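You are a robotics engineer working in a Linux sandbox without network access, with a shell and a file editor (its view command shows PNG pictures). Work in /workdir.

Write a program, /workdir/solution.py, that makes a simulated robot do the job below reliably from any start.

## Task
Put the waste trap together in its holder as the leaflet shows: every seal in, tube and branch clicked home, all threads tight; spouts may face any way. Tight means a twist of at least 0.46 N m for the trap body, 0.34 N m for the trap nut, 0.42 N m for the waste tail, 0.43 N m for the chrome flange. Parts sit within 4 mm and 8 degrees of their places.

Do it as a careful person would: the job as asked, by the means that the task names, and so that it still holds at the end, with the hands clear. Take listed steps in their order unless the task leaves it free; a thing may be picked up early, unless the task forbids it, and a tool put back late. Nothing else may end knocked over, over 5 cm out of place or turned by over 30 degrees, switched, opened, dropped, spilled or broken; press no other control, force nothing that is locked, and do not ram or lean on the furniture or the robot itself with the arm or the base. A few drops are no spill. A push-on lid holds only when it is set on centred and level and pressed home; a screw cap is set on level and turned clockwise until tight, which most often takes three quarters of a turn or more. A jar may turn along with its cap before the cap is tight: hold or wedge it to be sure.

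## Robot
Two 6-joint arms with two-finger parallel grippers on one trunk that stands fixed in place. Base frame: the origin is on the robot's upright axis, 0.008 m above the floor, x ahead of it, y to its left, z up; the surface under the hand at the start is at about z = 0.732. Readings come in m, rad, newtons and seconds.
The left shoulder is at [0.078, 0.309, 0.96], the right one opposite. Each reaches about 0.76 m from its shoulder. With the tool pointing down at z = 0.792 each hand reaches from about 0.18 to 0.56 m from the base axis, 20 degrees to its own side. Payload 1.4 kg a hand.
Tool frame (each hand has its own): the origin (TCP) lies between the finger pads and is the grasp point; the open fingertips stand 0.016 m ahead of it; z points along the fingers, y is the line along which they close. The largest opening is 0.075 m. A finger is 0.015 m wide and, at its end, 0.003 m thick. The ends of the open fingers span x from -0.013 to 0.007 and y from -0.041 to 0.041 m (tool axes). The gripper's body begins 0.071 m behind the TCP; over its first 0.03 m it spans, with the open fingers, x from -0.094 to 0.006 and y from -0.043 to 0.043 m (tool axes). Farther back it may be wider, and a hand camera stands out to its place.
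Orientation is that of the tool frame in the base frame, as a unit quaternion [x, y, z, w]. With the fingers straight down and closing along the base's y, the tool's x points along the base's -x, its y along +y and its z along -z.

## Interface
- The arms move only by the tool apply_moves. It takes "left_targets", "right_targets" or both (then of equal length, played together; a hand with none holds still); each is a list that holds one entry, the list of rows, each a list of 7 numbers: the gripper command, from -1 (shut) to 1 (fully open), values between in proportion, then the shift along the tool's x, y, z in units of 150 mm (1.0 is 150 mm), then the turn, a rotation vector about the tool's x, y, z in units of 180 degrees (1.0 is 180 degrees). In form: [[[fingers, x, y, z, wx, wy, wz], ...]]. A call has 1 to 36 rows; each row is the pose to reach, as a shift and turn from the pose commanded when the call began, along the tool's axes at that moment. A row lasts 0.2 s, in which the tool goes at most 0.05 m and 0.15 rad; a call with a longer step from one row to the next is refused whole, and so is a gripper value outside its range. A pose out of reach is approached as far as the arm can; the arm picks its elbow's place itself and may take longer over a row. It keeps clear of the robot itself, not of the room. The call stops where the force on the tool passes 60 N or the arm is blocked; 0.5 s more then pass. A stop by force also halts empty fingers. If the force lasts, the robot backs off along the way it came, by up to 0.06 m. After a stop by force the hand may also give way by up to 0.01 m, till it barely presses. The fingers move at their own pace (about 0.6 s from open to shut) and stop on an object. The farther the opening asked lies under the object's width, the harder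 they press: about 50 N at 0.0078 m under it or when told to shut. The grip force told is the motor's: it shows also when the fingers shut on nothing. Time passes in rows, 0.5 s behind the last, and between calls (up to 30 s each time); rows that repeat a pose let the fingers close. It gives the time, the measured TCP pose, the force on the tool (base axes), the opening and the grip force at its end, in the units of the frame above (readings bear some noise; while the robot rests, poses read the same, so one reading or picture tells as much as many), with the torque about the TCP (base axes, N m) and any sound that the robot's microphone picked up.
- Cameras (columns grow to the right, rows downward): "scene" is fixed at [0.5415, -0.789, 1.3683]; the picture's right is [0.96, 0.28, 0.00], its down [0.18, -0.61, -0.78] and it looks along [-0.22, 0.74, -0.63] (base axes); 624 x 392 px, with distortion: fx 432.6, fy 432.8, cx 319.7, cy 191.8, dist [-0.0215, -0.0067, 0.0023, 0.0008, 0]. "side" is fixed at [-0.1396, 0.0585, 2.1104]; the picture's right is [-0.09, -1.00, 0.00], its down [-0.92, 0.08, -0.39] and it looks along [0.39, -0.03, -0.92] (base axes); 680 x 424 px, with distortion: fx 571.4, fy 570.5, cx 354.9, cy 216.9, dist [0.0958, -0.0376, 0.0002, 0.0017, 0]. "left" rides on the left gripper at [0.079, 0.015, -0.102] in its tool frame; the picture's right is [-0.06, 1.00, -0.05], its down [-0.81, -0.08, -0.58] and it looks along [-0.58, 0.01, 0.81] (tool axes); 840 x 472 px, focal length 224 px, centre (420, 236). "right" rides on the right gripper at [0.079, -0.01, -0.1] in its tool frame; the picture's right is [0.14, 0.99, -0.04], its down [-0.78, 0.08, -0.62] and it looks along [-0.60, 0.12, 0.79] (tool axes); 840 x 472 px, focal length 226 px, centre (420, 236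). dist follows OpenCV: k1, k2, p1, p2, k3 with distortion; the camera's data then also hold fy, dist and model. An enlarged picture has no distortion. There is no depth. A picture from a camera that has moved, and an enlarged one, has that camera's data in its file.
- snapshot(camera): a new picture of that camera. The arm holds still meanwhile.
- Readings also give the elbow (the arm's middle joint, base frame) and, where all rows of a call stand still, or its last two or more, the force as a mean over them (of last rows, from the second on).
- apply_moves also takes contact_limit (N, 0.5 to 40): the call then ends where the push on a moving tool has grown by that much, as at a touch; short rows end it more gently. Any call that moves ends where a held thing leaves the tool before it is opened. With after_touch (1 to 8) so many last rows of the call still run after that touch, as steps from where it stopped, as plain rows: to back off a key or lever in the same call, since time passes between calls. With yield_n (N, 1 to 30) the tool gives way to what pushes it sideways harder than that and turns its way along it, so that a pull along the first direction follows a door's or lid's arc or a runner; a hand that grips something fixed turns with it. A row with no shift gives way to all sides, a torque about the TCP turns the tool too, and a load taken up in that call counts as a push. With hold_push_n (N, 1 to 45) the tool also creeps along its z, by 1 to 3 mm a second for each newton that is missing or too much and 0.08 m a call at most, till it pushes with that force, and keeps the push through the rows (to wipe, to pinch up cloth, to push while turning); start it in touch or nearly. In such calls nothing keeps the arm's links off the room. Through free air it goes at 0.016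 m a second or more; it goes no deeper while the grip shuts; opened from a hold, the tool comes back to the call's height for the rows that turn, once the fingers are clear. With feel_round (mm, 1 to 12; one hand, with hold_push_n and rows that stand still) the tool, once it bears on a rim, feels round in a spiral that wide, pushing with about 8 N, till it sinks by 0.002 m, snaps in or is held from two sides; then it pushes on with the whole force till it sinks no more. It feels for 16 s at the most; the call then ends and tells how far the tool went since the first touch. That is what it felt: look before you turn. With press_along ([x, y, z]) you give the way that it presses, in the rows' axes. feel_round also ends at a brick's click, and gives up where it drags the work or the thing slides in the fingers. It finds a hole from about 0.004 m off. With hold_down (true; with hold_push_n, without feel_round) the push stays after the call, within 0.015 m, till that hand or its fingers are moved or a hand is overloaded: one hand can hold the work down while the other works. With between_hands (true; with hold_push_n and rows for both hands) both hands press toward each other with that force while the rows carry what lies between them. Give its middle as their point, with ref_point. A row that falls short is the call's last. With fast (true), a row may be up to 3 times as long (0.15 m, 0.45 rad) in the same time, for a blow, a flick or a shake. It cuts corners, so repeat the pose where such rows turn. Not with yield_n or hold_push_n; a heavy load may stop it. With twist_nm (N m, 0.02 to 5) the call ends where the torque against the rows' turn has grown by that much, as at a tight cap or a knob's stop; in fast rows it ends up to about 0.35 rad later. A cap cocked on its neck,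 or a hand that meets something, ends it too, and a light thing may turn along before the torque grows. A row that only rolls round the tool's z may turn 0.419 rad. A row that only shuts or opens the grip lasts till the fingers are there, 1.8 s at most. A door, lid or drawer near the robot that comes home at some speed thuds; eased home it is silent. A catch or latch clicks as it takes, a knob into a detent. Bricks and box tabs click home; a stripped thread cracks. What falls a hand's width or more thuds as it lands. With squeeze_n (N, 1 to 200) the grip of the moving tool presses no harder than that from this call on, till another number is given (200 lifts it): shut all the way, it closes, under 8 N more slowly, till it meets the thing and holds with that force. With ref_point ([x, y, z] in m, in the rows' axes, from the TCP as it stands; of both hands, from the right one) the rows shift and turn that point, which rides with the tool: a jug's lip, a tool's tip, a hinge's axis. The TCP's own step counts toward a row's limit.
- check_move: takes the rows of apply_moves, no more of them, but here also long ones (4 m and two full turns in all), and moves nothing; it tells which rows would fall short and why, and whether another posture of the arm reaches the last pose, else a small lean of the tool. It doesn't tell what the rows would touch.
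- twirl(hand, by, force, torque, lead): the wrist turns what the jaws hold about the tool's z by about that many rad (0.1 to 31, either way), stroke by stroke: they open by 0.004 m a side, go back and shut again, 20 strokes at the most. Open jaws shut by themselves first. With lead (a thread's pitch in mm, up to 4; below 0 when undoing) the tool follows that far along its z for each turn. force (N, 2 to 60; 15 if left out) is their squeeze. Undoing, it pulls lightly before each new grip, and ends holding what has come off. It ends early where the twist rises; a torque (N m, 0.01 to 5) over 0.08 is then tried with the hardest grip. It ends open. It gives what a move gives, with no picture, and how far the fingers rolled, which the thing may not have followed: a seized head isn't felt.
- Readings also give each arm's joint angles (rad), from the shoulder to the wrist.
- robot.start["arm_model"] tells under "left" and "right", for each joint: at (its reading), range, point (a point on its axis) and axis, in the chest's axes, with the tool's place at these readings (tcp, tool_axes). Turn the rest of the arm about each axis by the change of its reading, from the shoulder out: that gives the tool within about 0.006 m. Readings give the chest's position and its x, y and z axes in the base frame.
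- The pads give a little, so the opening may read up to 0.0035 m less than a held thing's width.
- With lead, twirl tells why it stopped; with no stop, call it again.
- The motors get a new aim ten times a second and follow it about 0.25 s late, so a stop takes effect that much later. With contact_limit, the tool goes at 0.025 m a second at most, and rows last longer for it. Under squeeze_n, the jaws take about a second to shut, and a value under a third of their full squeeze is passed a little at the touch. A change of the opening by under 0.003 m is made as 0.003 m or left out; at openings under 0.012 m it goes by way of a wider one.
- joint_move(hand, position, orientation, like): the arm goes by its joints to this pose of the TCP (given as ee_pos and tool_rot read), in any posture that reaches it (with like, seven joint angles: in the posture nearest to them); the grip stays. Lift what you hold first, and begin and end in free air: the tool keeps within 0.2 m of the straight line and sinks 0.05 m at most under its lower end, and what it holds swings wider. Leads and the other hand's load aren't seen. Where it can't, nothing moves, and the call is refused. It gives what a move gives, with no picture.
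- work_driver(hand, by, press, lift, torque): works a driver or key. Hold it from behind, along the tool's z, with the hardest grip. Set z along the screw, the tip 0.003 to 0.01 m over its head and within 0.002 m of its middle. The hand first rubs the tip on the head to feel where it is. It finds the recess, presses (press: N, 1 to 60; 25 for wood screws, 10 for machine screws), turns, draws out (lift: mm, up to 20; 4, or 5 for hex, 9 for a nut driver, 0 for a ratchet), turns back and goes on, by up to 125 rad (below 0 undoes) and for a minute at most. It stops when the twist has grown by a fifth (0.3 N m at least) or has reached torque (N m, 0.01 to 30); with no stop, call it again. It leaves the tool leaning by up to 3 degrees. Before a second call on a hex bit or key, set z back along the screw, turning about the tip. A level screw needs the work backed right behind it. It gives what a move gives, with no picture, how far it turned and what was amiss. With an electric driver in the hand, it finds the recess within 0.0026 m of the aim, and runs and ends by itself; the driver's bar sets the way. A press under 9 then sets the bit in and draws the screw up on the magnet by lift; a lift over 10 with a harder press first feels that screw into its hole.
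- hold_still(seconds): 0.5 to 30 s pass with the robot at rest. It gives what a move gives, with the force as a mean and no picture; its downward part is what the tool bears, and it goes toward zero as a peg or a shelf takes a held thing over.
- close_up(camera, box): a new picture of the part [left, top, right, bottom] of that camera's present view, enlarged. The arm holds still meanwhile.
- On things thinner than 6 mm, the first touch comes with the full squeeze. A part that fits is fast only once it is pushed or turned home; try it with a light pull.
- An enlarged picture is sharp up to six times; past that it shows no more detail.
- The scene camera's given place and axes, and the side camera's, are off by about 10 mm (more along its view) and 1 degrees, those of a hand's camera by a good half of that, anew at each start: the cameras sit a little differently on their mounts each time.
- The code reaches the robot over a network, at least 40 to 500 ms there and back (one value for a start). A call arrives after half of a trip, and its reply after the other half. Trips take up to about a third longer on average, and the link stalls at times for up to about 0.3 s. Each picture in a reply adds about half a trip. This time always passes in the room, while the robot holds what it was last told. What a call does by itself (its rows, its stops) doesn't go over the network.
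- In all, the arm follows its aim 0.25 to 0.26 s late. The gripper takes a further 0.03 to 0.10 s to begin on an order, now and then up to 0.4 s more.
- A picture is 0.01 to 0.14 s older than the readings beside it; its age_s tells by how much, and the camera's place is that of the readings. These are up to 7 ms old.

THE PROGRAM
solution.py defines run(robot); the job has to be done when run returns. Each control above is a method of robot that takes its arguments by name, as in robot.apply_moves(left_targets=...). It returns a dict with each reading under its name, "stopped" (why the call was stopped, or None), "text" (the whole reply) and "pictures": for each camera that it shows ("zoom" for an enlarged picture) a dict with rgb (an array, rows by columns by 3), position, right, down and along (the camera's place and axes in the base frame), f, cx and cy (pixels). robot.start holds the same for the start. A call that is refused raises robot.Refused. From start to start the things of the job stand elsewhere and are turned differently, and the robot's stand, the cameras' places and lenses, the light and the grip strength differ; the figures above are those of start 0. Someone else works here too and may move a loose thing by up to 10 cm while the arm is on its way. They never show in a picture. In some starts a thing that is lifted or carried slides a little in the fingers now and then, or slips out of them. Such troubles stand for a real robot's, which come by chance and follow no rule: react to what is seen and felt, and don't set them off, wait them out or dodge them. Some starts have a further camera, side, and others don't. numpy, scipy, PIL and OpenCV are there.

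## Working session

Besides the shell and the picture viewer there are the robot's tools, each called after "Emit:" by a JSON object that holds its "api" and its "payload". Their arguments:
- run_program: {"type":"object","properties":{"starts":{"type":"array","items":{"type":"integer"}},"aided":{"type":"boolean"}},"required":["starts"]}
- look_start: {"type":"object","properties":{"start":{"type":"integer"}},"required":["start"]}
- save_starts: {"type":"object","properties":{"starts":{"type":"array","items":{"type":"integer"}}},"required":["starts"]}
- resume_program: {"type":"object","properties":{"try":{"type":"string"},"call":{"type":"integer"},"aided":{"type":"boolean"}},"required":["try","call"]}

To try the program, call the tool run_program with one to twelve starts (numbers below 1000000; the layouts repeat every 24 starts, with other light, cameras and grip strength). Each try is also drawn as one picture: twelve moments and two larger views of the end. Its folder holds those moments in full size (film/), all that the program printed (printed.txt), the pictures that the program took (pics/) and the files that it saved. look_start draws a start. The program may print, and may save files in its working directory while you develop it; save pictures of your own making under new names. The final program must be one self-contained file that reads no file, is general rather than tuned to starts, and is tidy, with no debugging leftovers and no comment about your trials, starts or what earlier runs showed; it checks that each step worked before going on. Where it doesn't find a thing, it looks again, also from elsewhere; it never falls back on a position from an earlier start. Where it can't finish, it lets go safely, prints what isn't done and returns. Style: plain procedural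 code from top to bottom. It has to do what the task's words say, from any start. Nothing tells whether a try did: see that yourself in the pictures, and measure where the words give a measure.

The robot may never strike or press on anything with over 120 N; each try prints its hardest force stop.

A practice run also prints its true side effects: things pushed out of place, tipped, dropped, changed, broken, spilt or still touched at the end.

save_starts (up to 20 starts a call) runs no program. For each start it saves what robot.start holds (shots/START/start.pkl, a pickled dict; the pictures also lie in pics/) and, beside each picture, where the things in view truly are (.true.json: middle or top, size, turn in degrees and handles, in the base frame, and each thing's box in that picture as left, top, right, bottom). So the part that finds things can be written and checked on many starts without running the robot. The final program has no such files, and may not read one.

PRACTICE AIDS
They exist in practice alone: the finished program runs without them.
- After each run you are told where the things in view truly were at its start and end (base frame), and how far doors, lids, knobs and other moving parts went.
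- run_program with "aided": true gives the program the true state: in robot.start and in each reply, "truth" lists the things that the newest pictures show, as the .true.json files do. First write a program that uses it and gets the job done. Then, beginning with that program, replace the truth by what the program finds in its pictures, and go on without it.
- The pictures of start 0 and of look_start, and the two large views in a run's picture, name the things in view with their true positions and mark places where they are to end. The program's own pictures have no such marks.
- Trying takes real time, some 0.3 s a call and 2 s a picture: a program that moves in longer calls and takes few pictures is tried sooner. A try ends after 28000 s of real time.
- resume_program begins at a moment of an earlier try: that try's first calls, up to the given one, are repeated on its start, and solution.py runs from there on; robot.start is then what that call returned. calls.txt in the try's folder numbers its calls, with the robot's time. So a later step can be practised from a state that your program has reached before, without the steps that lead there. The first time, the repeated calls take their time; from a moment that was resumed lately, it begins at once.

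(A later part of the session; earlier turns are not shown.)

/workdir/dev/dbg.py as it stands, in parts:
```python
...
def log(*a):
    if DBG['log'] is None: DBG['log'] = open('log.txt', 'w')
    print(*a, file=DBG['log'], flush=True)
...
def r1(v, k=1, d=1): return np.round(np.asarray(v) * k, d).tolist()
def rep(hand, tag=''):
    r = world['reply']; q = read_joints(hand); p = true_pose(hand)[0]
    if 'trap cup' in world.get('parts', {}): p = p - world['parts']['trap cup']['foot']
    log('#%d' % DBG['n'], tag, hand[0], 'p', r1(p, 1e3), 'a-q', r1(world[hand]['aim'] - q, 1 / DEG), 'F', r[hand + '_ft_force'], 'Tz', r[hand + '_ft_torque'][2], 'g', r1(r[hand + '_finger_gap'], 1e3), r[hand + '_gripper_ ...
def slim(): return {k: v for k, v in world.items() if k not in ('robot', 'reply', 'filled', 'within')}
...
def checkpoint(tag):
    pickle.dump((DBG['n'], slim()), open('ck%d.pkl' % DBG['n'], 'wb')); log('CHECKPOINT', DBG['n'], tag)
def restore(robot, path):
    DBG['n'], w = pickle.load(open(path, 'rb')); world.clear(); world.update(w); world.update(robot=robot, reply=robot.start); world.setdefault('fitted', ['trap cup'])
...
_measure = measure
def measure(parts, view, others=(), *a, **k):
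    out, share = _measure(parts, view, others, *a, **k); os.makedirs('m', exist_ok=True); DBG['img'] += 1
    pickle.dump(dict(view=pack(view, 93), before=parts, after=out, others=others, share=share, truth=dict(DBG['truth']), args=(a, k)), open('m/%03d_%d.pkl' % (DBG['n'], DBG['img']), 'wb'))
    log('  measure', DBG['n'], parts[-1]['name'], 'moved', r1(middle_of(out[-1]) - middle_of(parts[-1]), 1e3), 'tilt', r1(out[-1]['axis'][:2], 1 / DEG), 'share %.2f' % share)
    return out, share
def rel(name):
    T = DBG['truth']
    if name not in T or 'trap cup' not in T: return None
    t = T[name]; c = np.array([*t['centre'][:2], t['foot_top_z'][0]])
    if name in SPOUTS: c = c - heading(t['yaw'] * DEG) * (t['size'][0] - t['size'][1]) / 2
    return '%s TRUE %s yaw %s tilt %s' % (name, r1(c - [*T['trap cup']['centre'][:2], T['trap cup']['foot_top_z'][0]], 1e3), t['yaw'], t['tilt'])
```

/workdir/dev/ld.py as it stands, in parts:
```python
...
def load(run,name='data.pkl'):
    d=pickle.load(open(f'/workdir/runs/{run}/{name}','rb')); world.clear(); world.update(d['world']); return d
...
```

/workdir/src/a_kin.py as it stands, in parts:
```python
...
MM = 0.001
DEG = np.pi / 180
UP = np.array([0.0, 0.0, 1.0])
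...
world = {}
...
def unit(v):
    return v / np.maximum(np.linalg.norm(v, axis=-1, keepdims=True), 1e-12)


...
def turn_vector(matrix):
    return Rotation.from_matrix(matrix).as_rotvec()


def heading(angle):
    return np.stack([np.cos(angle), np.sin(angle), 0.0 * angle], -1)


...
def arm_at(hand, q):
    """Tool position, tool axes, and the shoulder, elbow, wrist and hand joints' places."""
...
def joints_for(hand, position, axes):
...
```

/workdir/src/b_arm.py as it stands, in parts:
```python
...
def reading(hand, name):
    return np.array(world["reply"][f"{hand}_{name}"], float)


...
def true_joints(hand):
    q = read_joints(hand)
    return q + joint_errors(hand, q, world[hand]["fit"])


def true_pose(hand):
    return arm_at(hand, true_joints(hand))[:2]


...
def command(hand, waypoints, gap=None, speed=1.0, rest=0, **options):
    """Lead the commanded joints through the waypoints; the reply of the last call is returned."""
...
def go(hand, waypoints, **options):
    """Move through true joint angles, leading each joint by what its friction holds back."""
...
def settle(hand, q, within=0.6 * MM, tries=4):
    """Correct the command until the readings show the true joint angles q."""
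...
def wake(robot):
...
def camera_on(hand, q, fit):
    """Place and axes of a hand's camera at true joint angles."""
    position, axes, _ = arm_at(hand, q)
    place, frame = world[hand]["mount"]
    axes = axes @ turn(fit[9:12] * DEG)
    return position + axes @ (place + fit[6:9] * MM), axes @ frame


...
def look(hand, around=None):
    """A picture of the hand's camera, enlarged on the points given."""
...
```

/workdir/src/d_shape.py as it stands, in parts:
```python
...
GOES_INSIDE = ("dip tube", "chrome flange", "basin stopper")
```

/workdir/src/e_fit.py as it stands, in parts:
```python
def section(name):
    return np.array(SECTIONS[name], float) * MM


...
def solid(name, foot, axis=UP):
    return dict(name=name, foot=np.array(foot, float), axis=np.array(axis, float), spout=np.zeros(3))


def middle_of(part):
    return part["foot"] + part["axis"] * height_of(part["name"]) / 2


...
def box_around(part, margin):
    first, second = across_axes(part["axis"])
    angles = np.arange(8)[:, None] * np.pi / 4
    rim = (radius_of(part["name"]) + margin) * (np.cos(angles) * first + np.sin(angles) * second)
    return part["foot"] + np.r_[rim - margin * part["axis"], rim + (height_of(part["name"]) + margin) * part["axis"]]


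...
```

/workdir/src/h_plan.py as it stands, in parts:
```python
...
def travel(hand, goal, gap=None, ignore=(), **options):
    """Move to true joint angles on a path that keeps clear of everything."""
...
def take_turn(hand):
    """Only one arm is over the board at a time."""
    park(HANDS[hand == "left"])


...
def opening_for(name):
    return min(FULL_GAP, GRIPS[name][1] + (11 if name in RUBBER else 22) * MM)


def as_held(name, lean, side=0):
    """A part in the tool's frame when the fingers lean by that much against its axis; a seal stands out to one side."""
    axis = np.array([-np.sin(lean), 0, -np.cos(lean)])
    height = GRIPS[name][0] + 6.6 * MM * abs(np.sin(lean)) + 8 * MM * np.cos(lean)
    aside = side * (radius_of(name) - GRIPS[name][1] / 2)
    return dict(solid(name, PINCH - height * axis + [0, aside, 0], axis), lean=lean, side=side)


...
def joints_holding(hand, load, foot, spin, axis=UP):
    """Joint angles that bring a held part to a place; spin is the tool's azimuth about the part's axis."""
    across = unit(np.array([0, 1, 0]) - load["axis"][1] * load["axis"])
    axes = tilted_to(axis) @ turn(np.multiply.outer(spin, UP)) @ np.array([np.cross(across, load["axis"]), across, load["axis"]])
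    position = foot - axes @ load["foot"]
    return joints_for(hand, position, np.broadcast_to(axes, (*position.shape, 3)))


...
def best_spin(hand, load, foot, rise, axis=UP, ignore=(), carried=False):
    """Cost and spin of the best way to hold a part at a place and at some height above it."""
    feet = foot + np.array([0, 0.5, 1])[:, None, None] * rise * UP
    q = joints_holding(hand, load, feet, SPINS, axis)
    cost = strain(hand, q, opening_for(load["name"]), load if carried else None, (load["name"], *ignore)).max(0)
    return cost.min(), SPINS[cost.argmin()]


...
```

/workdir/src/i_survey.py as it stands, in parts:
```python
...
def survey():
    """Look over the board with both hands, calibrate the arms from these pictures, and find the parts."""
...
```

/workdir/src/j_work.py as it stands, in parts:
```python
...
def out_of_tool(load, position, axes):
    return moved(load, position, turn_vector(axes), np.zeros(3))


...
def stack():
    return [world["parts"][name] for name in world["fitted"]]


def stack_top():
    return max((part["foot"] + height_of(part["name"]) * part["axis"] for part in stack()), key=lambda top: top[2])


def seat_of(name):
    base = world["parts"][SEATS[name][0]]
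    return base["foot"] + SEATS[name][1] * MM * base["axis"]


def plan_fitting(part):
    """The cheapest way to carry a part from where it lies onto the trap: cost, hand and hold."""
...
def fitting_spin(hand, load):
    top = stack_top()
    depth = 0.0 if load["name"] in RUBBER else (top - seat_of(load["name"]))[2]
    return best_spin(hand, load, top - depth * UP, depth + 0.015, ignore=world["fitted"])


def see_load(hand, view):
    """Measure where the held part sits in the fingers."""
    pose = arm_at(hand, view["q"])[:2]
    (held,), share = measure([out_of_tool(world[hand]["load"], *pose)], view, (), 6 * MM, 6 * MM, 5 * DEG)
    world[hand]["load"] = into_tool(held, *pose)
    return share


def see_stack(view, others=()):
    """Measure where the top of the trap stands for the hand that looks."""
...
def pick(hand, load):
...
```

```bash
cd /workdir && cat dev/dbg.py dev/x.py dev/e6.py dev/e5.py dev/mk.sh dev/last.sh dev/sm.py dev/ld.py; ls start0/pics pics shots/0 shots/0/pics
```

```text
import pickle, time, os
np.set_printoptions(precision=4, suppress=True, linewidth=170)
DBG = dict(n=0, truth={}, log=None, img=0)
def log(*a):
    if DBG['log'] is None: DBG['log'] = open('log.txt', 'w')
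    print(*a, file=DBG['log'], flush=True)
def truth_of(reply): return {t['name']: t for t in reply.get('truth', [])}
def r1(v, k=1, d=1): return np.round(np.asarray(v) * k, d).tolist()
def rep(hand, tag=''):
    r = world['reply']; q = read_joints(hand); p = true_pose(hand)[0]
    if 'trap cup' in world.get('parts', {}): p = p - world['parts']['trap cup']['foot']
    log('#%d' % DBG['n'], tag, hand[0], 'p', r1(p, 1e3), 'a-q', r1(world[hand]['aim'] - q, 1 / DEG), 'F', r[hand + '_ft_force'], 'Tz', r[hand + '_ft_torque'][2], 'g', r1(r[hand + '_finger_gap'], 1e3), r[hand + '_gripper_force'], r.get('sound') or r.get('sounds') or '', (r['stopped'] or '')[:90])
def slim(): return {k: v for k, v in world.items() if k not in ('robot', 'reply', 'filled', 'within')}
def pack(v, q=None):
    v = {k: x for k, x in v.items() if k not in ('tensor', 'maps', 'cache')}
    v['rgb'] = cv2.imencode('.png', v['rgb'])[1] if q is None else cv2.imencode('.jpg', v['rgb'], [cv2.IMWRITE_JPEG_QUALITY, q, cv2.IMWRITE_JPEG_SAMPLING_FACTOR, cv2.IMWRITE_JPEG_SAMPLING_FACTOR_444])[1]
    return v
def checkpoint(tag):
    pickle.dump((DBG['n'], slim()), open('ck%d.pkl' % DBG['n'], 'wb')); log('CHECKPOINT', DBG['n'], tag)
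def restore(robot, path):
    DBG['n'], w = pickle.load(open(path, 'rb')); world.clear(); world.update(w); world.update(robot=robot, reply=robot.start); world.setdefault('fitted', ['trap cup'])
_call = call
def call(control, **a):
    r = _call(control, **a); DBG['n'] += 1; DBG['truth'].update(truth_of(r)); return r
_measure = measure
def measure(parts, view, others=(), *a, **k):
    out, share = _measure(parts, view, others, *a, **k); os.makedirs('m', exist_ok=True); DBG['img'] += 1
    pickle.dump(dict(view=pack(view, 93), before=parts, after=out, others=others, share=share, truth=dict(DBG['truth']), args=(a, k)), open('m/%03d_%d.pkl' % (DBG['n'], DBG['img']), 'wb'))
    log('  measure', DBG['n'], parts[-1]['name'], 'moved', r1(middle_of(out[-1]) - middle_of(parts[-1]), 1e3), 'tilt', r1(out[-1]['axis'][:2], 1 / DEG), 'share %.2f' % share)
    return out, share
def rel(name):
    T = DBG['truth']
    if name not in T or 'trap cup' not in T: return None
    t = T[name]; c = np.array([*t['centre'][:2], t['foot_top_z'][0]])
    if name in SPOUTS: c = c - heading(t['yaw'] * DEG) * (t['size'][0] - t['size'][1]) / 2
    return '%s TRUE %s yaw %s tilt %s' % (name, r1(c - [*T['trap cup']['centre'][:2], T['trap cup']['foot_top_z'][0]], 1e3), t['yaw'], t['tilt'])
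def inhand(hand, with_stack=False, keep=True):
    held = out_of_tool(world[hand]['load'], *true_pose(hand)); box = box_around(held, .01); old = world[hand]['load']
    v = look(hand, np.r_[box, box_around(solid('trap nut', stack_top() - .03 * UP), .012)] if with_stack else box); see_load(hand, v)
    if with_stack and keep: see_stack(v, [out_of_tool(world[hand]['load'], *true_pose(hand))])
    log(rel(held['name']), 'EST', r1(out_of_tool(world[hand]['load'], *true_pose(hand))['foot'] - world['parts']['trap cup']['foot'], 1e3))
    if not keep: world[hand]['load'] = old
def check(hand, name):
    p = solid(name, seat_of(name)); v = look(hand, box_around(p, .02)); measure([p], v, [q for q in stack() if q['name'] != name]); log(rel(name))
def tplace(hand, tilt=8, off=3, deep=3, pull=3, end=0, step=True):
    load = world[hand]['load']; name = load['name']; c, spin = fitting_spin(hand, load)
    travel(hand, joints_holding(hand, load, stack_top() + .014 * UP, spin), rest=2); rep(hand, 'hover'); inhand(hand, True); load = world[hand]['load']
    low = load['side'] * heading(spin + np.pi / 2) if load['side'] else -heading(spin); sg = -1 if name in GOES_INSIDE else 1; top = stack_top()
    at = lambda o, z, t: joints_holding(hand, load, top + MM * (sg * o * low + z * UP), spin, unit(UP + np.tan(t * DEG) * low))
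    go(hand, [at(off, 8, tilt)], speed=.5); settle(hand, at(off, 8, tilt), 1 * MM, 2); rep(hand, 'ready')
    phases = [[at(off, z, tilt) for z in np.linspace(5, -deep, 4)], [at(o, -deep, tilt) for o in np.linspace(off, -pull, 4)[1:]]]
    if end: phases.append([at(-pull * (1 - s), -deep - s * end, tilt * (1 - s)) for s in (.25, .5, .75, 1)])
    for ph in phases if step else [sum(phases, [])]:
        go(hand, ph); rep(hand, 'phase'); inhand(hand, True, False)
    return at, spin
def release(hand, at):
    name = world[hand]['load']['name']; command(hand, [], gap=opening_for(name), rest=1); world[hand]['load'] = None
    p, R = true_pose(hand); go(hand, [joints_for(hand, p + z * UP, R) for z in (.01, .03)], rest=1); check(hand, name)
def run(robot):
    restore(robot, '/workdir/runs/009_start0/ck63.pkl')
    name = 'black cup seal'; c, hand, load = plan_fitting(world['parts'][name]); log(c, hand, load['lean'] / DEG, load['side'])
    pick(hand, load); rep(hand, 'picked'); inhand(hand); checkpoint('picked')
    at, spin = tplace(hand, tilt=8, off=2.5, deep=3, pull=2.5); release(hand, at); checkpoint('placed')
def run(robot):
    wake(robot); views = survey(); checkpoint('survey')
    pickle.dump(dict(views=[pack(v) for v in views], world=slim(), truth=DBG['truth']), open('data.pkl', 'wb'))
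    hand = 'right'; take_turn(hand); cup = world['parts']['trap cup']['foot']; rng = np.random.default_rng(1)
    load = as_held('trap nut', 30 * DEG); c, spin = best_spin(hand, load, cup + .12 * UP, .03, ignore=['trap cup'])
    at = lambda d: joints_holding(hand, load, cup + .13 * UP + d, spin)
    travel(hand, at(0))
    def err(q): return (true_pose(hand)[0] - arm_at(hand, q)[0]) * 1e3
    for mode in ('lead', 'd1', 'd2', 'd3', 'd4'):
        E = []
        for k in range(8):
            q = at(rng.normal(0, .003, 3)); m = motor_joints(hand, q)
            if mode == 'lead': go(hand, [q])
            if mode == 'd1': command(hand, [m + JOINT_LAG * a for a in (2.4, -2.1, 1.8, -1.5, 1.2, -.9, 0)])
            if mode == 'd2': command(hand, [m + JOINT_LAG * a for a in (4, -3.6, 3.2, -2.8, 2.4, -2.0, 1.6, -1.2, 0)])
            if mode == 'd3': command(hand, [m + JOINT_LAG * a for a in np.repeat((1.7, -1.5, 1.3, -1.1, .9, -.7, 0), 2)])
            if mode == 'd4': command(hand, [m + JOINT_LAG * a * (-1) ** i for i, a in enumerate(np.r_[np.linspace(3, .8, 16), 0])])
            E.append(err(q))
        print(mode, 'mean', r1(np.mean(E, 0)), 'std', r1(np.std(E, 0)))
    log(world['reply']['text']); log(list(world['reply']))
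    travel(hand, joints_for(hand, np.array([.3, -.1, .9]), tool_axes(0, 0)))
    o, F, _ = arm_at(hand, world[hand]['aim'])
    for az, lean, z, y in ((90, 0, .87, -.1), (90, 0, .80, -.1), (90, 0, .87, 0), (0, 0, .78, -.3), (0, 30, .78, -.3), (0, 0, .78, -.15)):
        xs = np.arange(.36, .08, -.01); R = tool_axes(az * DEG, lean * DEG)
        rows = [[1, *((np.array([x, y, z]) - o) @ F / .15), *(turn_vector(F.T @ R) / np.pi)] for x in xs]
        r = call('check_move', right_targets=[rows]); log(az, lean, z, y, r['text'][:420])
    log(list(r))
#!/bin/sh
# usage: mk.sh dev/eN.py  -> solution.py = src + debug hooks + experiment
cd /workdir; cat src/[a-y]_*.py dev/dbg.py "$@" > solution.py; python3 -m py_compile solution.py
#!/bin/sh
cd /workdir; R=$(ls runs | tail -1); echo $R; cut -c1-${3:-180} runs/$R/log.txt; [ -n "$1" ] && python3 dev/sm.py $R $1 $2; true
# show measurements: sm.py run cols scale [first last]
exec(open('/workdir/dev/ld.py').read())
run=sys.argv[1]; lo,hi=(int(sys.argv[4]),int(sys.argv[5])) if len(sys.argv)>5 else (0,9999); pick=set(map(int,sys.argv[4].split(','))) if len(sys.argv)==5 else None
ck=sorted(glob.glob(f'/workdir/runs/{run}/ck*.pkl'))+sorted(glob.glob('/workdir/runs/*_%s/ck*.pkl'%run.split('_')[1])); world.update(pickle.load(open(ck[0],'rb'))[1])
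ims={};lab={}
for f in sorted(glob.glob(f'/workdir/runs/{run}/m/*.pkl'),key=lambda f:int(f.split('_')[-1][:-4])):
    n=int(os.path.basename(f).split('_')[0])
    if not lo<=n<=hi or (pick and n not in pick): continue
    d=pickle.load(open(f,'rb')); v=unpack(d['view'])
    ims[n]=draw(v,d['after'],d['others'],ims.get(n),col=(255,0,0) if n not in ims else (0,0,255)); lab[n]=lab.get(n,str(n))+' %.2f'%d['share']
mont('/workdir/dev/a.png',list(ims.values()),int(sys.argv[2]),float(sys.argv[3]),list(lab.values()))
import glob,pickle,sys,os
for _f in sorted(glob.glob('/workdir/src/[a-y]_*.py')): exec(compile(open(_f).read(),_f,'exec'))
np.set_printoptions(precision=3,suppress=True,linewidth=200)
def load(run,name='data.pkl'):
    d=pickle.load(open(f'/workdir/runs/{run}/{name}','rb')); world.clear(); world.update(d['world']); return d
def mont(out,ims,cols,sc=1,labels=None):
    ims=[cv2.resize(i,None,fx=sc,fy=sc,interpolation=cv2.INTER_AREA) for i in ims]
    H=max(i.shape[0] for i in ims);W=max(i.shape[1] for i in ims)
    g=np.zeros((-(-len(ims)//cols)*H,cols*W,3),np.uint8)
    for k,i in enumerate(ims):
        y,x=k//cols*H,k%cols*W; g[y:y+i.shape[0],x:x+i.shape[1]]=i
        cv2.putText(g,str(labels[k] if labels else k),(x+3,y+14),0,.45,(255,0,255),1)
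    cv2.imwrite(out,g[:,:,::-1])
def draw(view,parts,others=(),im=None,col=(255,0,0),rad=1):
    im=view['rgb'].copy() if im is None else im
    P,_=group_edges(parts,view,others)
    for u in project(view,P): cv2.circle(im,(int(round(u[0]*16)),int(round(u[1]*16))),rad*16 if rad else 6,col,-1,cv2.LINE_AA,4)
    return im
def tsolid(t):
    c=np.array([*t['centre'][:2],t['foot_top_z'][0]])
    if t['name'] in('trap body','hose branch','overflow collar'): c=c-heading(t['yaw']*DEG)*(t['size'][0]-t['size'][1])/2
    return solid(t['name'],c)
def unpack(v):
    if v['rgb'].ndim<3: v['rgb']=cv2.imdecode(v['rgb'],1)
    return v
sys.path.insert(0,'/workdir/dev'); import truth as TR, time
def survey_data(s):
    d=load(f'008_start{s}'); f=pickle.load(open(f'/workdir/runs/008_start{s}/fit.pkl','rb'))
    for h in HANDS: world[h]['fit']=f[h]
    T=TR.truth(s); T.update(d['truth'])
    return [locate_camera(unpack(v)) for v in d['views']],T
def rigid(A,B,scale=False):
    a,b=A.mean(0),B.mean(0); U,S,Vt=np.linalg.svd((B-b).T@(A-a)); D=np.eye(len(a)); D[-1,-1]=np.linalg.det(U@Vt); R=U@D@Vt
    k=(S*np.diag(D)).sum()/((A-a)**2).sum() if scale else 1
    return k*R,b-k*R@a
def top_map(views,parts,area=None):
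    area=world['board']['area'] if area is None else area; z=board_height()+.014
    w=view_weights(views,area,z)**2; w/=w.sum(0)+1e-6; im=np.uint8(sum(a[...,None]*from_above(v,v['rgb'],area,z) for v,a in zip(views,w)))
    u=lambda p:tuple(int(x) for x in np.round((p[:2]-area[0])/CELL)[::-1])
    for p in parts:
        if abs(p['axis'][2])>.7: cv2.circle(im,u(p['foot']),int(radius_of(p['name'])/CELL)+2,(255,0,255),1)
        else: cv2.line(im,u(p['foot']),u(p['foot']+p['axis']*height_of(p['name'])),(255,0,0),2)
        if p['spout'].any(): cv2.line(im,u(p['foot']),u(p['foot']+.05*p['spout']),(255,0,0),2)
        if 'bar' in p: cv2.line(im,u(p['foot']-.035*p['bar']),u(p['foot']+.035*p['bar']),(255,0,0),1)
        cv2.putText(im,p['name'].split()[0 if p['name'] in RINGS else -1][:4]+'%.0f'%(100*p.get('score',0)),u(middle_of(p)+[.045,-.035,0]),0,.5,(255,255,0),1)
    return im
def found(s):
    world.clear(); world.update(pickle.load(open(f'/workdir/runs/008_start{s}/world.pkl','rb')))
    world['bars']=[p for p in world['parts'].values() if p['name'] in RINGS]
    for h in HANDS: world[h]['load']=None
pics:

shots/0:
pics
start.pkl

shots/0/pics:
000_left.json
000_left.png
000_left.true.json
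000_right.json
000_right.png
000_right.true.json
000_scene.json
000_scene.png
000_scene.true.json
000_side.json
000_side.png
000_side.true.json

start0/pics:
000_left.json
000_left.png
000_right.json
000_right.png
000_scene.json
000_scene.png
000_side.json
000_side.png
```

View /workdir/dev/a.png

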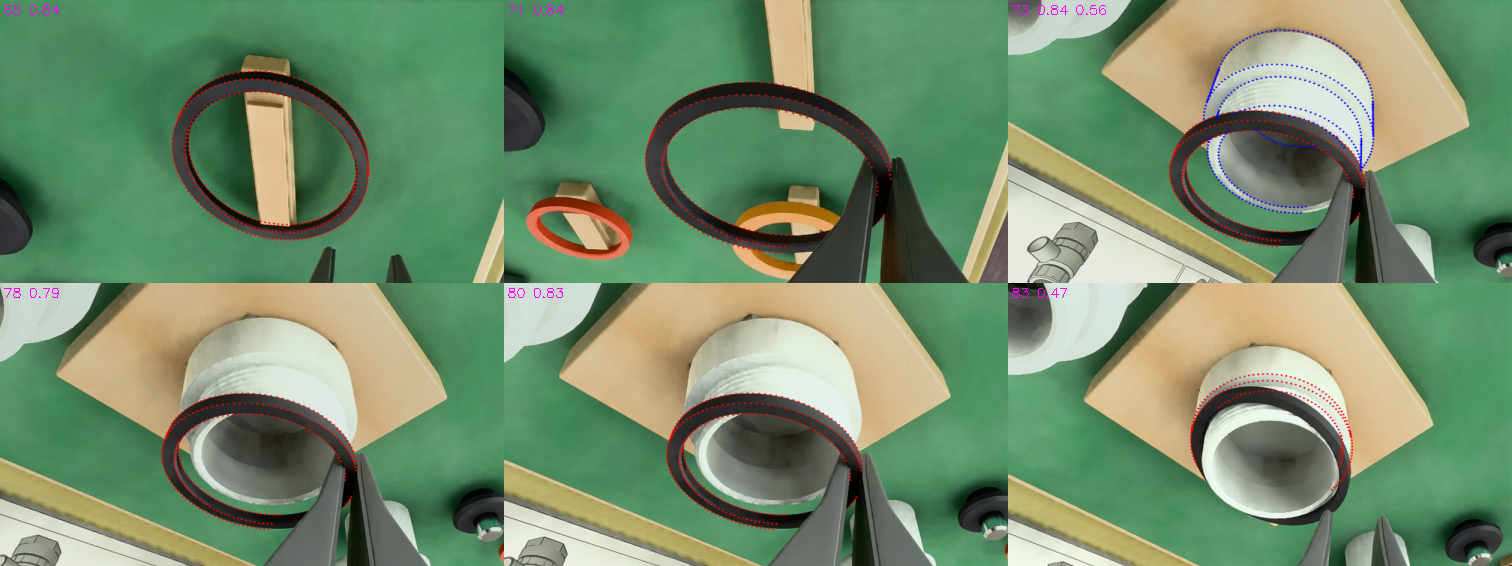

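View /workdir/start0/pics/000_scene.png

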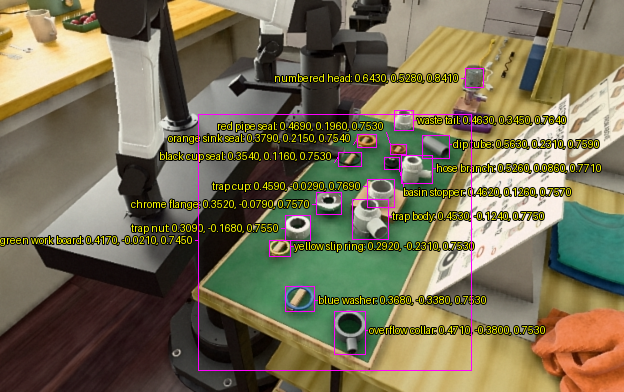

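```bash
cd /workdir && cat runs/015_start0/log.txt | cut -c1-220; python3 -c "
import json
for t in json.load(open('shots/0/pics/000_side.true.json')): print(t)
" | cut -c1-330; nproc; free -m
```

```text
0.16792794737829203 right 14.999999999999998 -1
  measure 65 black cup seal moved [-0.9, 2.9, -1.8] tilt [0.5, -0.9] share 0.84
#70 picked r p [-133.8, 152.2, 71.0] a-q [0.0, -1.0, -0.7, 0.5, -0.1, -0.1] F [0.2, 0.9, -0.3] Tz 0.01 g 3.8 50.4  
  measure 71 black cup seal moved [-0.4, 1.3, 4.5] tilt [-0.3, -0.8] share 0.84
black cup seal TRUE [-107.0, 146.0, 57.0] yaw -99.0 tilt 1 EST [-107.0, 148.9, 59.4]
CHECKPOINT 71 picked
#72 hover r p [-18.1, 15.9, 72.0] a-q [0.2, -0.4, -0.2, 0.3, -0.5, 0.6] F [1.8, 1.2, 0.2] Tz -0.01 g 3.8 50.0  
  measure 73 black cup seal moved [0.1, 0.0, -0.1] tilt [0.3, 0.0] share 0.84
  measure 73 trap cup moved [-0.7, -0.2, -1.6] tilt [0.2, -0.3] share 0.56
black cup seal TRUE [0.0, -4.0, 61.0] yaw -139.0 tilt 1 EST [0.9, -3.8, 61.9]
#76 ready r p [-16.4, 15.3, 72.8] a-q [-0.2, 0.3, 0.7, 0.1, -0.2, 0.0] F [-2.1, -0.5, -0.8] Tz -0.01 g 3.8 49.9  
#77 phase r p [-16.2, 17.3, 69.7] a-q [-0.1, 1.0, 0.7, -1.0, -0.1, -0.0] F [0.4, -0.4, 5.6] Tz 0.05 g 3.8 50.5  
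  measure 78 black cup seal moved [-0.0, 0.0, -0.0] tilt [4.6, -6.7] share 0.79
black cup seal TRUE [2.0, -3.0, 50.0] yaw -139.0 tilt 8 EST [1.1, -1.0, 54.4]
#79 phase r p [-16.9, 19.0, 69.9] a-q [0.5, 0.3, 0.7, -1.0, -0.2, 0.1] F [0.3, -0.8, 3.2] Tz 0.01 g 3.8 50.2  
  measure 80 black cup seal moved [-0.0, 0.0, -0.1] tilt [4.7, -6.9] share 0.83
black cup seal TRUE [2.0, -2.0, 50.0] yaw -139.0 tilt 8 EST [0.3, 0.6, 54.5]
  measure 83 black cup seal moved [-1.2, 1.2, 1.2] tilt [-0.0, 0.0] share 0.47
black cup seal TRUE [1.0, -1.0, 35.0] yaw -139.0 tilt 17
CHECKPOINT 83 placed
time_s
things
2
               total        used        free      shared  buff/cache   available
Mem:            3984         370        3197          13         637        3613
Swap:              0           0           0
```

```bash
cd /workdir && cat > dev/x.py <<'EOF'
STIFF = np.array([80, 80, 80, 10, 10, 10.])
def yielding(hand, q, point, force, torque=np.zeros(3)):
    p0, R0, _ = arm_at(hand, q); p, R, _ = arm_at(hand, q + 1e-5 * np.eye(6))
    w = turn_vector(R @ R0.T) / 1e-5; v = (p - p0) / 1e-5 + np.cross(w, point - p0)
    return (v @ force + w @ torque) / STIFF
def held(hand): return out_of_tool(world[hand]['load'], *true_pose(hand))
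def inhand(hand, with_stack=False, keep=True):
    h = held(hand); box = box_around(h, .01); old = world[hand]['load']
    v = look(hand, np.r_[box, box_around(solid('trap nut', stack_top() - .03 * UP), .012)] if with_stack else box); see_load(hand, v)
    if with_stack and keep: see_stack(v, [held(hand)])
    log(rel(h['name']), 'EST', r1(held(hand)['foot'] - world['parts']['trap cup']['foot'], 1e3))
    if not keep: world[hand]['load'] = old
def check(hand, name):
    p = solid(name, seat_of(name)); v = look(hand, box_around(p, .02)); (p,), s = measure([p], v, [q for q in stack() if q['name'] != name], tilt_spread=4 * DEG); log(rel(name)); return p
def tip_below(load):
    return max((load['foot'] - [x * MM, 0, .016]) @ load['axis'] for x in (6.6, -6.3))
def splace(hand, off=2.5, pull=1.5):
    load = world[hand]['load']; name = load['name']; c, spin = fitting_spin(hand, load)
    travel(hand, joints_holding(hand, load, stack_top() + .016 * UP, spin), rest=2); rep(hand, 'hover'); inhand(hand, True); load = world[hand]['load']
    low = load['side'] * heading(spin + np.pi / 2); top = stack_top(); near = max(tip_below(load), 0) / MM + 1.2; far = -2.5
    tilt = np.arcsin((near - far) * MM / (2 * section(name)[0, 0])); log('tip below', tip_below(load), 'tilt', tilt / DEG)
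    at = lambda o, z: joints_holding(hand, load, top + MM * (o * low + ((near + far) / 2 + z) * UP), spin, unit(UP + np.tan(tilt) * low))
    go(hand, [at(off, 6)], speed=.5); settle(hand, at(off, 6), 1 * MM, 2); rep(hand, 'ready')
    go(hand, [at(off, z) for z in (4, 2, 0)]); settle(hand, at(off, 0), .6 * MM, 2); rep(hand, 'down'); inhand(hand, True, False)
    go(hand, [at(o, 0) for o in np.linspace(off, -pull, 4)[1:]]); rep(hand, 'pulled'); inhand(hand, True, False)
def tplace(hand, tilt=7, off=3, pull=3, deep=1.5, end=6, looks=True):
    load = world[hand]['load']; name = load['name']; c, spin = fitting_spin(hand, load)
    travel(hand, joints_holding(hand, load, stack_top() + .016 * UP, spin), rest=2); rep(hand, 'hover'); inhand(hand, True); load = world[hand]['load']
    low = -heading(spin); sg = -1 if name in GOES_INSIDE else 1; top = stack_top()
    at = lambda o, z, t: joints_holding(hand, load, top + MM * (sg * o * low + z * UP), spin, unit(UP + np.tan(t * DEG) * low))
    go(hand, [at(off, 8, tilt)], speed=.5); settle(hand, at(off, 8, tilt), 1 * MM, 2); rep(hand, 'ready')
    phases = [[at(off, z, tilt) for z in np.linspace(5, -deep, 4)], [at(off - s * (off + pull), -deep - 3 * s, tilt) for s in (.33, .66, 1)],
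              [at(-pull * (1 - s), -deep - 3 - s * end, tilt * (1 - s)) for s in (.25, .5, .75, 1)]]
    for ph in phases:
        go(hand, ph); rep(hand, 'phase')
        if looks: inhand(hand, True, False)
    return spin
def press(hand, f):
    q = true_joints(hand); go(hand, [q + yielding(hand, q, held(hand)['foot'], -s * f * UP) for s in (.25, .5, .75, 1)], rest=1); rep(hand, 'press %g' % f)
def release(hand, fitted=True):
    name = world[hand]['load']['name']; sp = held(hand)['spout']; command(hand, [], gap=opening_for(name), rest=1); world[hand]['load'] = None
    p, R = true_pose(hand); go(hand, [joints_for(hand, p + z * UP, R) for z in (.01, .03)], rest=1); part = check(hand, name)
    world['parts'][name] = dict(solid(name, seat_of(name)), spout=sp); world['fitted'].append(name)
def fetch(name):
    c, hand, load = plan_fitting(world['parts'][name]); log(name, c, hand, load['lean'] / DEG, load['side'])
    pick(hand, load); rep(hand, 'picked'); inhand(hand); checkpoint('picked ' + name); return hand
EOF
cat > dev/e6.py <<'EOF'
def run(robot):
    restore(robot, '/workdir/runs/015_start0/ck71.pkl'); hand = 'right'
    splace(hand); release(hand); checkpoint('seal placed')
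    hand = fetch('trap body'); spin = tplace(hand); world['spin'] = spin; checkpoint('body on'); log(world['reply']['text'])
    press(hand, 6); inhand(hand, True, False)
EOF
dev/mk.sh dev/x.py dev/e6.py; tail -3 runs/015_start0/calls.txt | cut -c1-200; grep -n "^ *7[012]" runs/015_start0/calls.txt | cut -c1-150
```

```text
81 153.1 s apply_moves
82 154.4 s apply_moves
83 154.5 s close_up
70:70 142.8 s apply_moves
71:71 142.9 s close_up
72:72 145.5 s apply_moves
```

Emit:
{"api": "resume_program", "payload": {"try": "015_start0", "call": 71, "aided": true}}

```text
start 0: the program ran to its end; ended at 179 s after 35 calls; force stops 0; side effects: st body is still touched; picture: runs/016_start0/film.png
truly, at the start (base frame, m): black cup seal middle [0.354, 0.116, 0.753], turned -95.0 degrees; red pipe seal middle [0.469, 0.196, 0.753], turned -106.0 degrees; yellow slip ring middle [0.292, -0.231, 0.753], turned -83.0 degrees; blue washer middle [0.368, -0.338, 0.753], turned 91.0 degrees; overflow collar middle [0.471, -0.38, 0.753], turned -71.0 degrees; orange sink seal middle [0.379, 0.215, 0.754], turned -108.0 degrees; basin stopper middle [0.462, 0.126, 0.757], turned 157.0 degrees; trap body middle [0.453, -0.124, 0.775], turned -47.0 degrees; dip tube middle [0.563, 0.231, 0.759], turned -1.0 degrees; trap nut middle [0.309, -0.168, 0.755], turned -14.0 degrees; hose branch middle [0.526, 0.086, 0.771], turned -9.0 degrees; waste tail middle [0.463, 0.345, 0.764], turned -130.0 degrees; chrome flange middle [0.352, -0.079, 0.757], turned 10.0 degrees; trap cup middle [0.459, -0.029, 0.769], turned -101.0 degrees; green work board middle [0.417, -0.021, 0.745], turned -101.0 degrees; numbered head middle [0.643, 0.528, 0.841], turned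 -101.0 degrees
truly, at the end (base frame, m): black cup seal middle [0.46, -0.03, 0.79], turned -139.0 degrees; red pipe seal middle [0.469, 0.196, 0.753], turned -106.0 degrees; yellow slip ring middle [0.292, -0.231, 0.753], turned -83.0 degrees; blue washer middle [0.368, -0.338, 0.753], turned 91.0 degrees; overflow collar middle [0.471, -0.38, 0.753], turned -71.0 degrees; orange sink seal middle [0.379, 0.215, 0.754], turned -108.0 degrees; basin stopper middle [0.462, 0.126, 0.757], turned 157.0 degrees; trap body middle [0.469, -0.026, 0.828], turned 1.0 degrees; dip tube middle [0.564, 0.232, 0.759], turned 51.0 degrees; trap nut middle [0.309, -0.168, 0.755], turned -14.0 degrees; hose branch middle [0.526, 0.086, 0.771], turned -9.0 degrees; waste tail middle [0.463, 0.345, 0.764], turned -130.0 degrees; chrome flange middle [0.352, -0.079, 0.757], turned 10.0 degrees; trap cup middle [0.459, -0.029, 0.769], turned -102.0 degrees; green work board middle [0.417, -0.021, 0.745], turned -101.0 degrees; leaflet middle [0.711, -0.079, 0.865], turned -100.0 degrees
```

```bash
cd /workdir && dev/last.sh 4 0.47
```

```text
016_start0
#72 hover r p [-18.6, 16.1, 74.2] a-q [0.1, -0.4, -0.5, 0.4, -0.3, 0.5] F [0.8, -0.2, -0.4] Tz 0.03 g 3.8 50.0  
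  measure 73 black cup seal moved [0.0, 0.0, -0.1] tilt [0.2, 0.1] share 0.80
  measure 73 trap cup moved [-1.0, -0.6, -1.6] tilt [0.2, -0.3] share 0.58
black cup seal TRUE [0.0, -4.0, 63.0] yaw -139.0 tilt 1 EST [0.7, -3.3, 64.2]
tip below 0.005514562397260062 tilt 10.206891823846073
#76 ready r p [-15.8, 15.1, 75.4] a-q [-0.1, -0.5, 0.4, -0.5, 0.4, -0.3] F [0.0, 1.1, -0.1] Tz -0.02 g 3.8 50.1  
#79 down r p [-15.5, 15.7, 70.9] a-q [0.0, 0.8, -0.4, 0.1, -0.1, -0.1] F [-1.1, -0.7, 0.1] Tz -0.03 g 3.8 50.0  
  measure 80 black cup seal moved [0.0, 0.0, -0.1] tilt [6.1, -8.4] share 0.83
black cup seal TRUE [1.0, -3.0, 49.0] yaw -139.0 tilt 10 EST [1.4, -2.1, 54.5]
#81 pulled r p [-17.1, 17.8, 71.1] a-q [0.3, -0.1, 0.3, -0.3, -0.3, 0.5] F [0.7, -0.1, 0.5] Tz 0.05 g 3.8 50.2  
  measure 82 black cup seal moved [0.1, 0.1, -0.2] tilt [6.1, -8.4] share 0.80
black cup seal TRUE [1.0, -3.0, 49.0] yaw -139.0 tilt 10 EST [-0.1, 0.1, 54.6]
  measure 85 black cup seal moved [0.2, 0.8, 0.3] tilt [-3.2, -0.3] share 0.50
black cup seal TRUE [1.0, -1.0, 33.0] yaw -140.0 tilt 17
CHECKPOINT 85 seal placed
trap body 0.07765422233757495 right 14.999999999999998 0
  measure 87 trap body moved [-0.6, -1.2, -1.5] tilt [0.3, -0.3] share 0.68
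#92 picked r p [-16.0, -87.0, 116.2] a-q [-0.0, -1.3, -0.3, 0.1, -0.2, -0.0] F [-0.3, 0.8, -2.3] Tz -0.01 g 40.0 50.0  
  measure 93 trap body moved [-1.9, 0.5, 0.0] tilt [0.9, -0.1] share 0.73
trap body TRUE [-16.8, -86.6, 46.0] yaw -47.0 tilt 1 EST [-16.9, -86.8, 47.1]
CHECKPOINT 93 picked trap body
#94 hover r p [-4.7, 0.2, 138.4] a-q [-0.1, 1.3, -1.4, -0.5, 0.3, -0.8] F [-2.2, -1.6, -0.5] Tz -0.02 g 40.0 49.8  
  measure 95 trap body moved [-0.1, -0.0, 0.1] tilt [0.4, 0.2] share 0.65
  measure 95 black cup seal moved [-0.5, 1.8, -0.3] tilt [-0.0, -0.7] share 0.61
trap body TRUE [-5.5, -1.0, 69.0] yaw 0.0 tilt 1 EST [-4.8, -1.6, 69.5]
#98 ready r p [-9.7, -7.7, 129.1] a-q [-0.2, -1.0, -0.7, 0.2, -0.3, 0.1] F [0.5, 0.1, -0.7] Tz -0.04 g 40.0 49.6  
#99 phase r p [-11.2, -5.9, 122.0] a-q [-0.2, 1.1, -0.2, -0.1, -0.2, -0.0] F [-1.0, 0.9, 0.3] Tz 0.06 g 40.0 49.7  
  measure 100 trap body moved [0.1, 0.0, -0.0] tilt [-6.0, -4.4] share 0.70
trap body TRUE [-8.5, -1.2, 48.0] yaw 1.0 tilt 8 EST [-4.1, -0.4, 53.5]
#101 phase r p [-8.7, -3.8, 122.0] a-q [-0.1, 1.5, -0.4, -1.4, -0.3, -0.2] F [-2.7, -2.0, 1.5] Tz 0.02 g 40.0 50.1  
  measure 102 trap body moved [0.0, 0.0, 0.0] tilt [-5.2, -4.0] share 0.68
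trap body TRUE [-7.5, -0.2, 50.0] yaw 1.0 tilt 7 EST [-2.7, 1.3, 53.4]
#103 phase r p [-0.8, 1.6, 120.9] a-q [-0.0, 1.5, 0.2, -0.9, -0.6, -0.1] F [-2.9, -1.0, 1.0] Tz -0.01 g 40.0 49.7  
  measure 104 trap body moved [0.0, 0.0, -0.0] tilt [-0.2, -0.7] share 0.67
trap body TRUE [-1.5, 2.8, 52.0] yaw 1.0 tilt 1 EST [-0.7, 2.6, 51.8]
CHECKPOINT 104 body on
time_s: 176.9
left_ee_pos: [0.2088, 0.4874, 1.021]
left_tool_rot: [-0.424, 0.902, 0.034, 0.079]
left_ft_force: [-0.1, -0.2, 0.2]
left_ft_torque: [0.02, -0.03, 0.01]
left_finger_gap: 0.05
left_gripper_force: 0.1
left_joint angles: [-0.901, -0.105, 0.0, 1.745, 1.328, 1.562, -0.021]
left_elbow: [0.055, 0.294, 1.2231]
right_ee_pos: [0.4587, -0.0251, 0.8631]
right_tool_rot: [-0.311, 0.941, 0.035, 0.132]
right_ft_force: [-2.9, -1.0, 1.0]
right_ft_torque: [0.04, 0.07, -0.01]
right_finger_gap: 0.04
right_gripper_force: 49.7
right_joint angles: [0.609, 0.812, 0.0, 1.14, 0.915, 1.58, -0.03]
right_elbow: [0.2331, -0.1791, 1.142]
right joints allow a turn about the tool's z of: [2.094, -2.094]
chest position: [-0.0, -0.0001, 0.96]
chest axes: [[1.0, 0.0, 0.0], [0.0, 1.0, 0.0], [0.0, 0.0, 1.0]]
#105 press 6 r p [-1.9, 1.7, 120.1] a-q [-0.1, 2.8, 1.4, 1.2, -0.1, 0.0] F [0.4, 0.4, 7.6] Tz 0.01 g 40.0 50.0  
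  measure 106 trap body moved [0.0, 0.0, 0.0] tilt [-0.1, -0.6] share 0.71
trap body TRUE [-1.5, 2.8, 52.0] yaw 1.0 tilt 1 EST [-1.9, 2.6, 51.0]
```

View /workdir/dev/a.png

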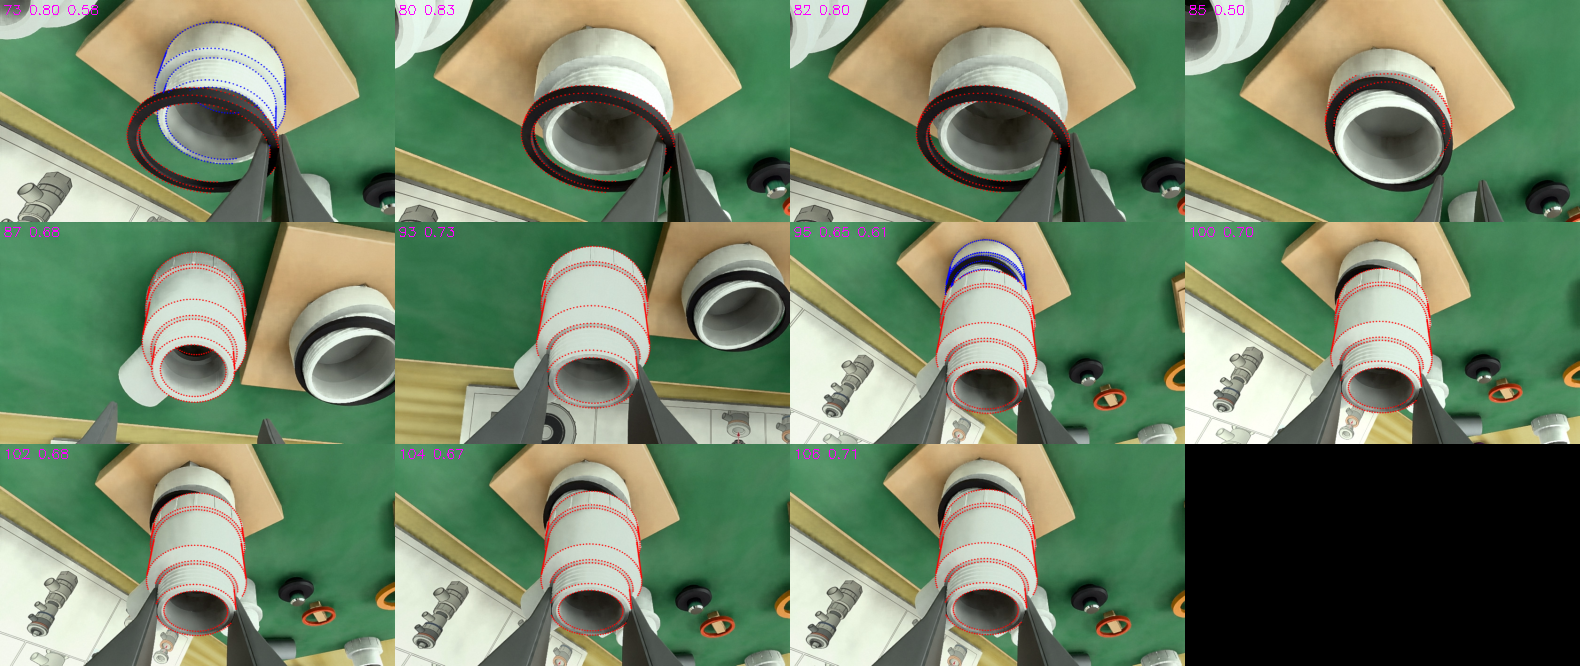

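```bash
cd /workdir && cat > dev/e7.py <<'EOF'
def run(robot):
    wake(robot); views = survey(); checkpoint('survey')
    cup = world['parts']['trap cup']; hand = 'right' if cup['foot'][1] < 0 else 'left'; take_turn(hand)
    load = as_held('trap nut', 25 * DEG); c, spin = best_spin(hand, load, cup['foot'] + .08 * UP, .03, ignore=['trap cup'])
    q0 = joints_holding(hand, load, cup['foot'] + .09 * UP, spin); travel(hand, q0, gap=.075, rest=2)
    (cup,), s = _measure([cup], look(hand, box_around(cup, .01)))
    a0 = world[hand]['aim'].copy(); rec = []
    for j in range(6):
        for d in (2.5, 1.5, 1, .5, 0, -.5, -1.2, -2.5, -1.5, -1, -.5, 0, .5, 1.2, 2.5):
            command(hand, [a0 + d * DEG * np.eye(6)[j]], rest=1)
            v = look(hand, box_around(cup, .008)); (c,), s = _measure([cup], v)
            rec.append((j, d, v['motors'], v['q'], (middle_of(c) - v['place']) @ v['axes'], s, reading(hand, 'ft_force')))
    pickle.dump(dict(rec=rec, hand=hand, cup=cup, world=slim()), open('play.pkl', 'wb'))
EOF
dev/mk.sh dev/x.py dev/e7.py
cat > dev/an2.py <<'EOF'
exec(open('/workdir/dev/ld.py').read())
for run in sys.argv[1:]:
    d=load(run,'play.pkl'); hand=d['hand']; fit=world[hand]['fit']; print(run,hand,np.round(d['rec'][0][3]/DEG))
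    for j in range(6):
        R=[r for r in d['rec'] if r[0]==j]; q0=R[0][3]; p,A=camera_on(hand,q0,fit); W=p+A@R[0][4]
        def seen(q): p,A=camera_on(hand,q,fit); s=(W-p)@A; return s[:2]/s[2]
        xs=np.linspace(-7,1,801)*DEG; S=np.array([seen(q0+x*np.eye(6)[j]) for x in xs])
        t=[xs[np.linalg.norm(S-r[4][:2]/r[4][2],axis=1).argmin()]/DEG for r in R]; m=[(r[2][j]-R[0][2][j])/DEG for r in R]
        print(j,'motor',' '.join('%5.2f'%x for x in m)); print('  t-m  ',' '.join('%5.2f'%(a-b) for a,b in zip(t,m)))
EOF
```

```text
(no output)
```

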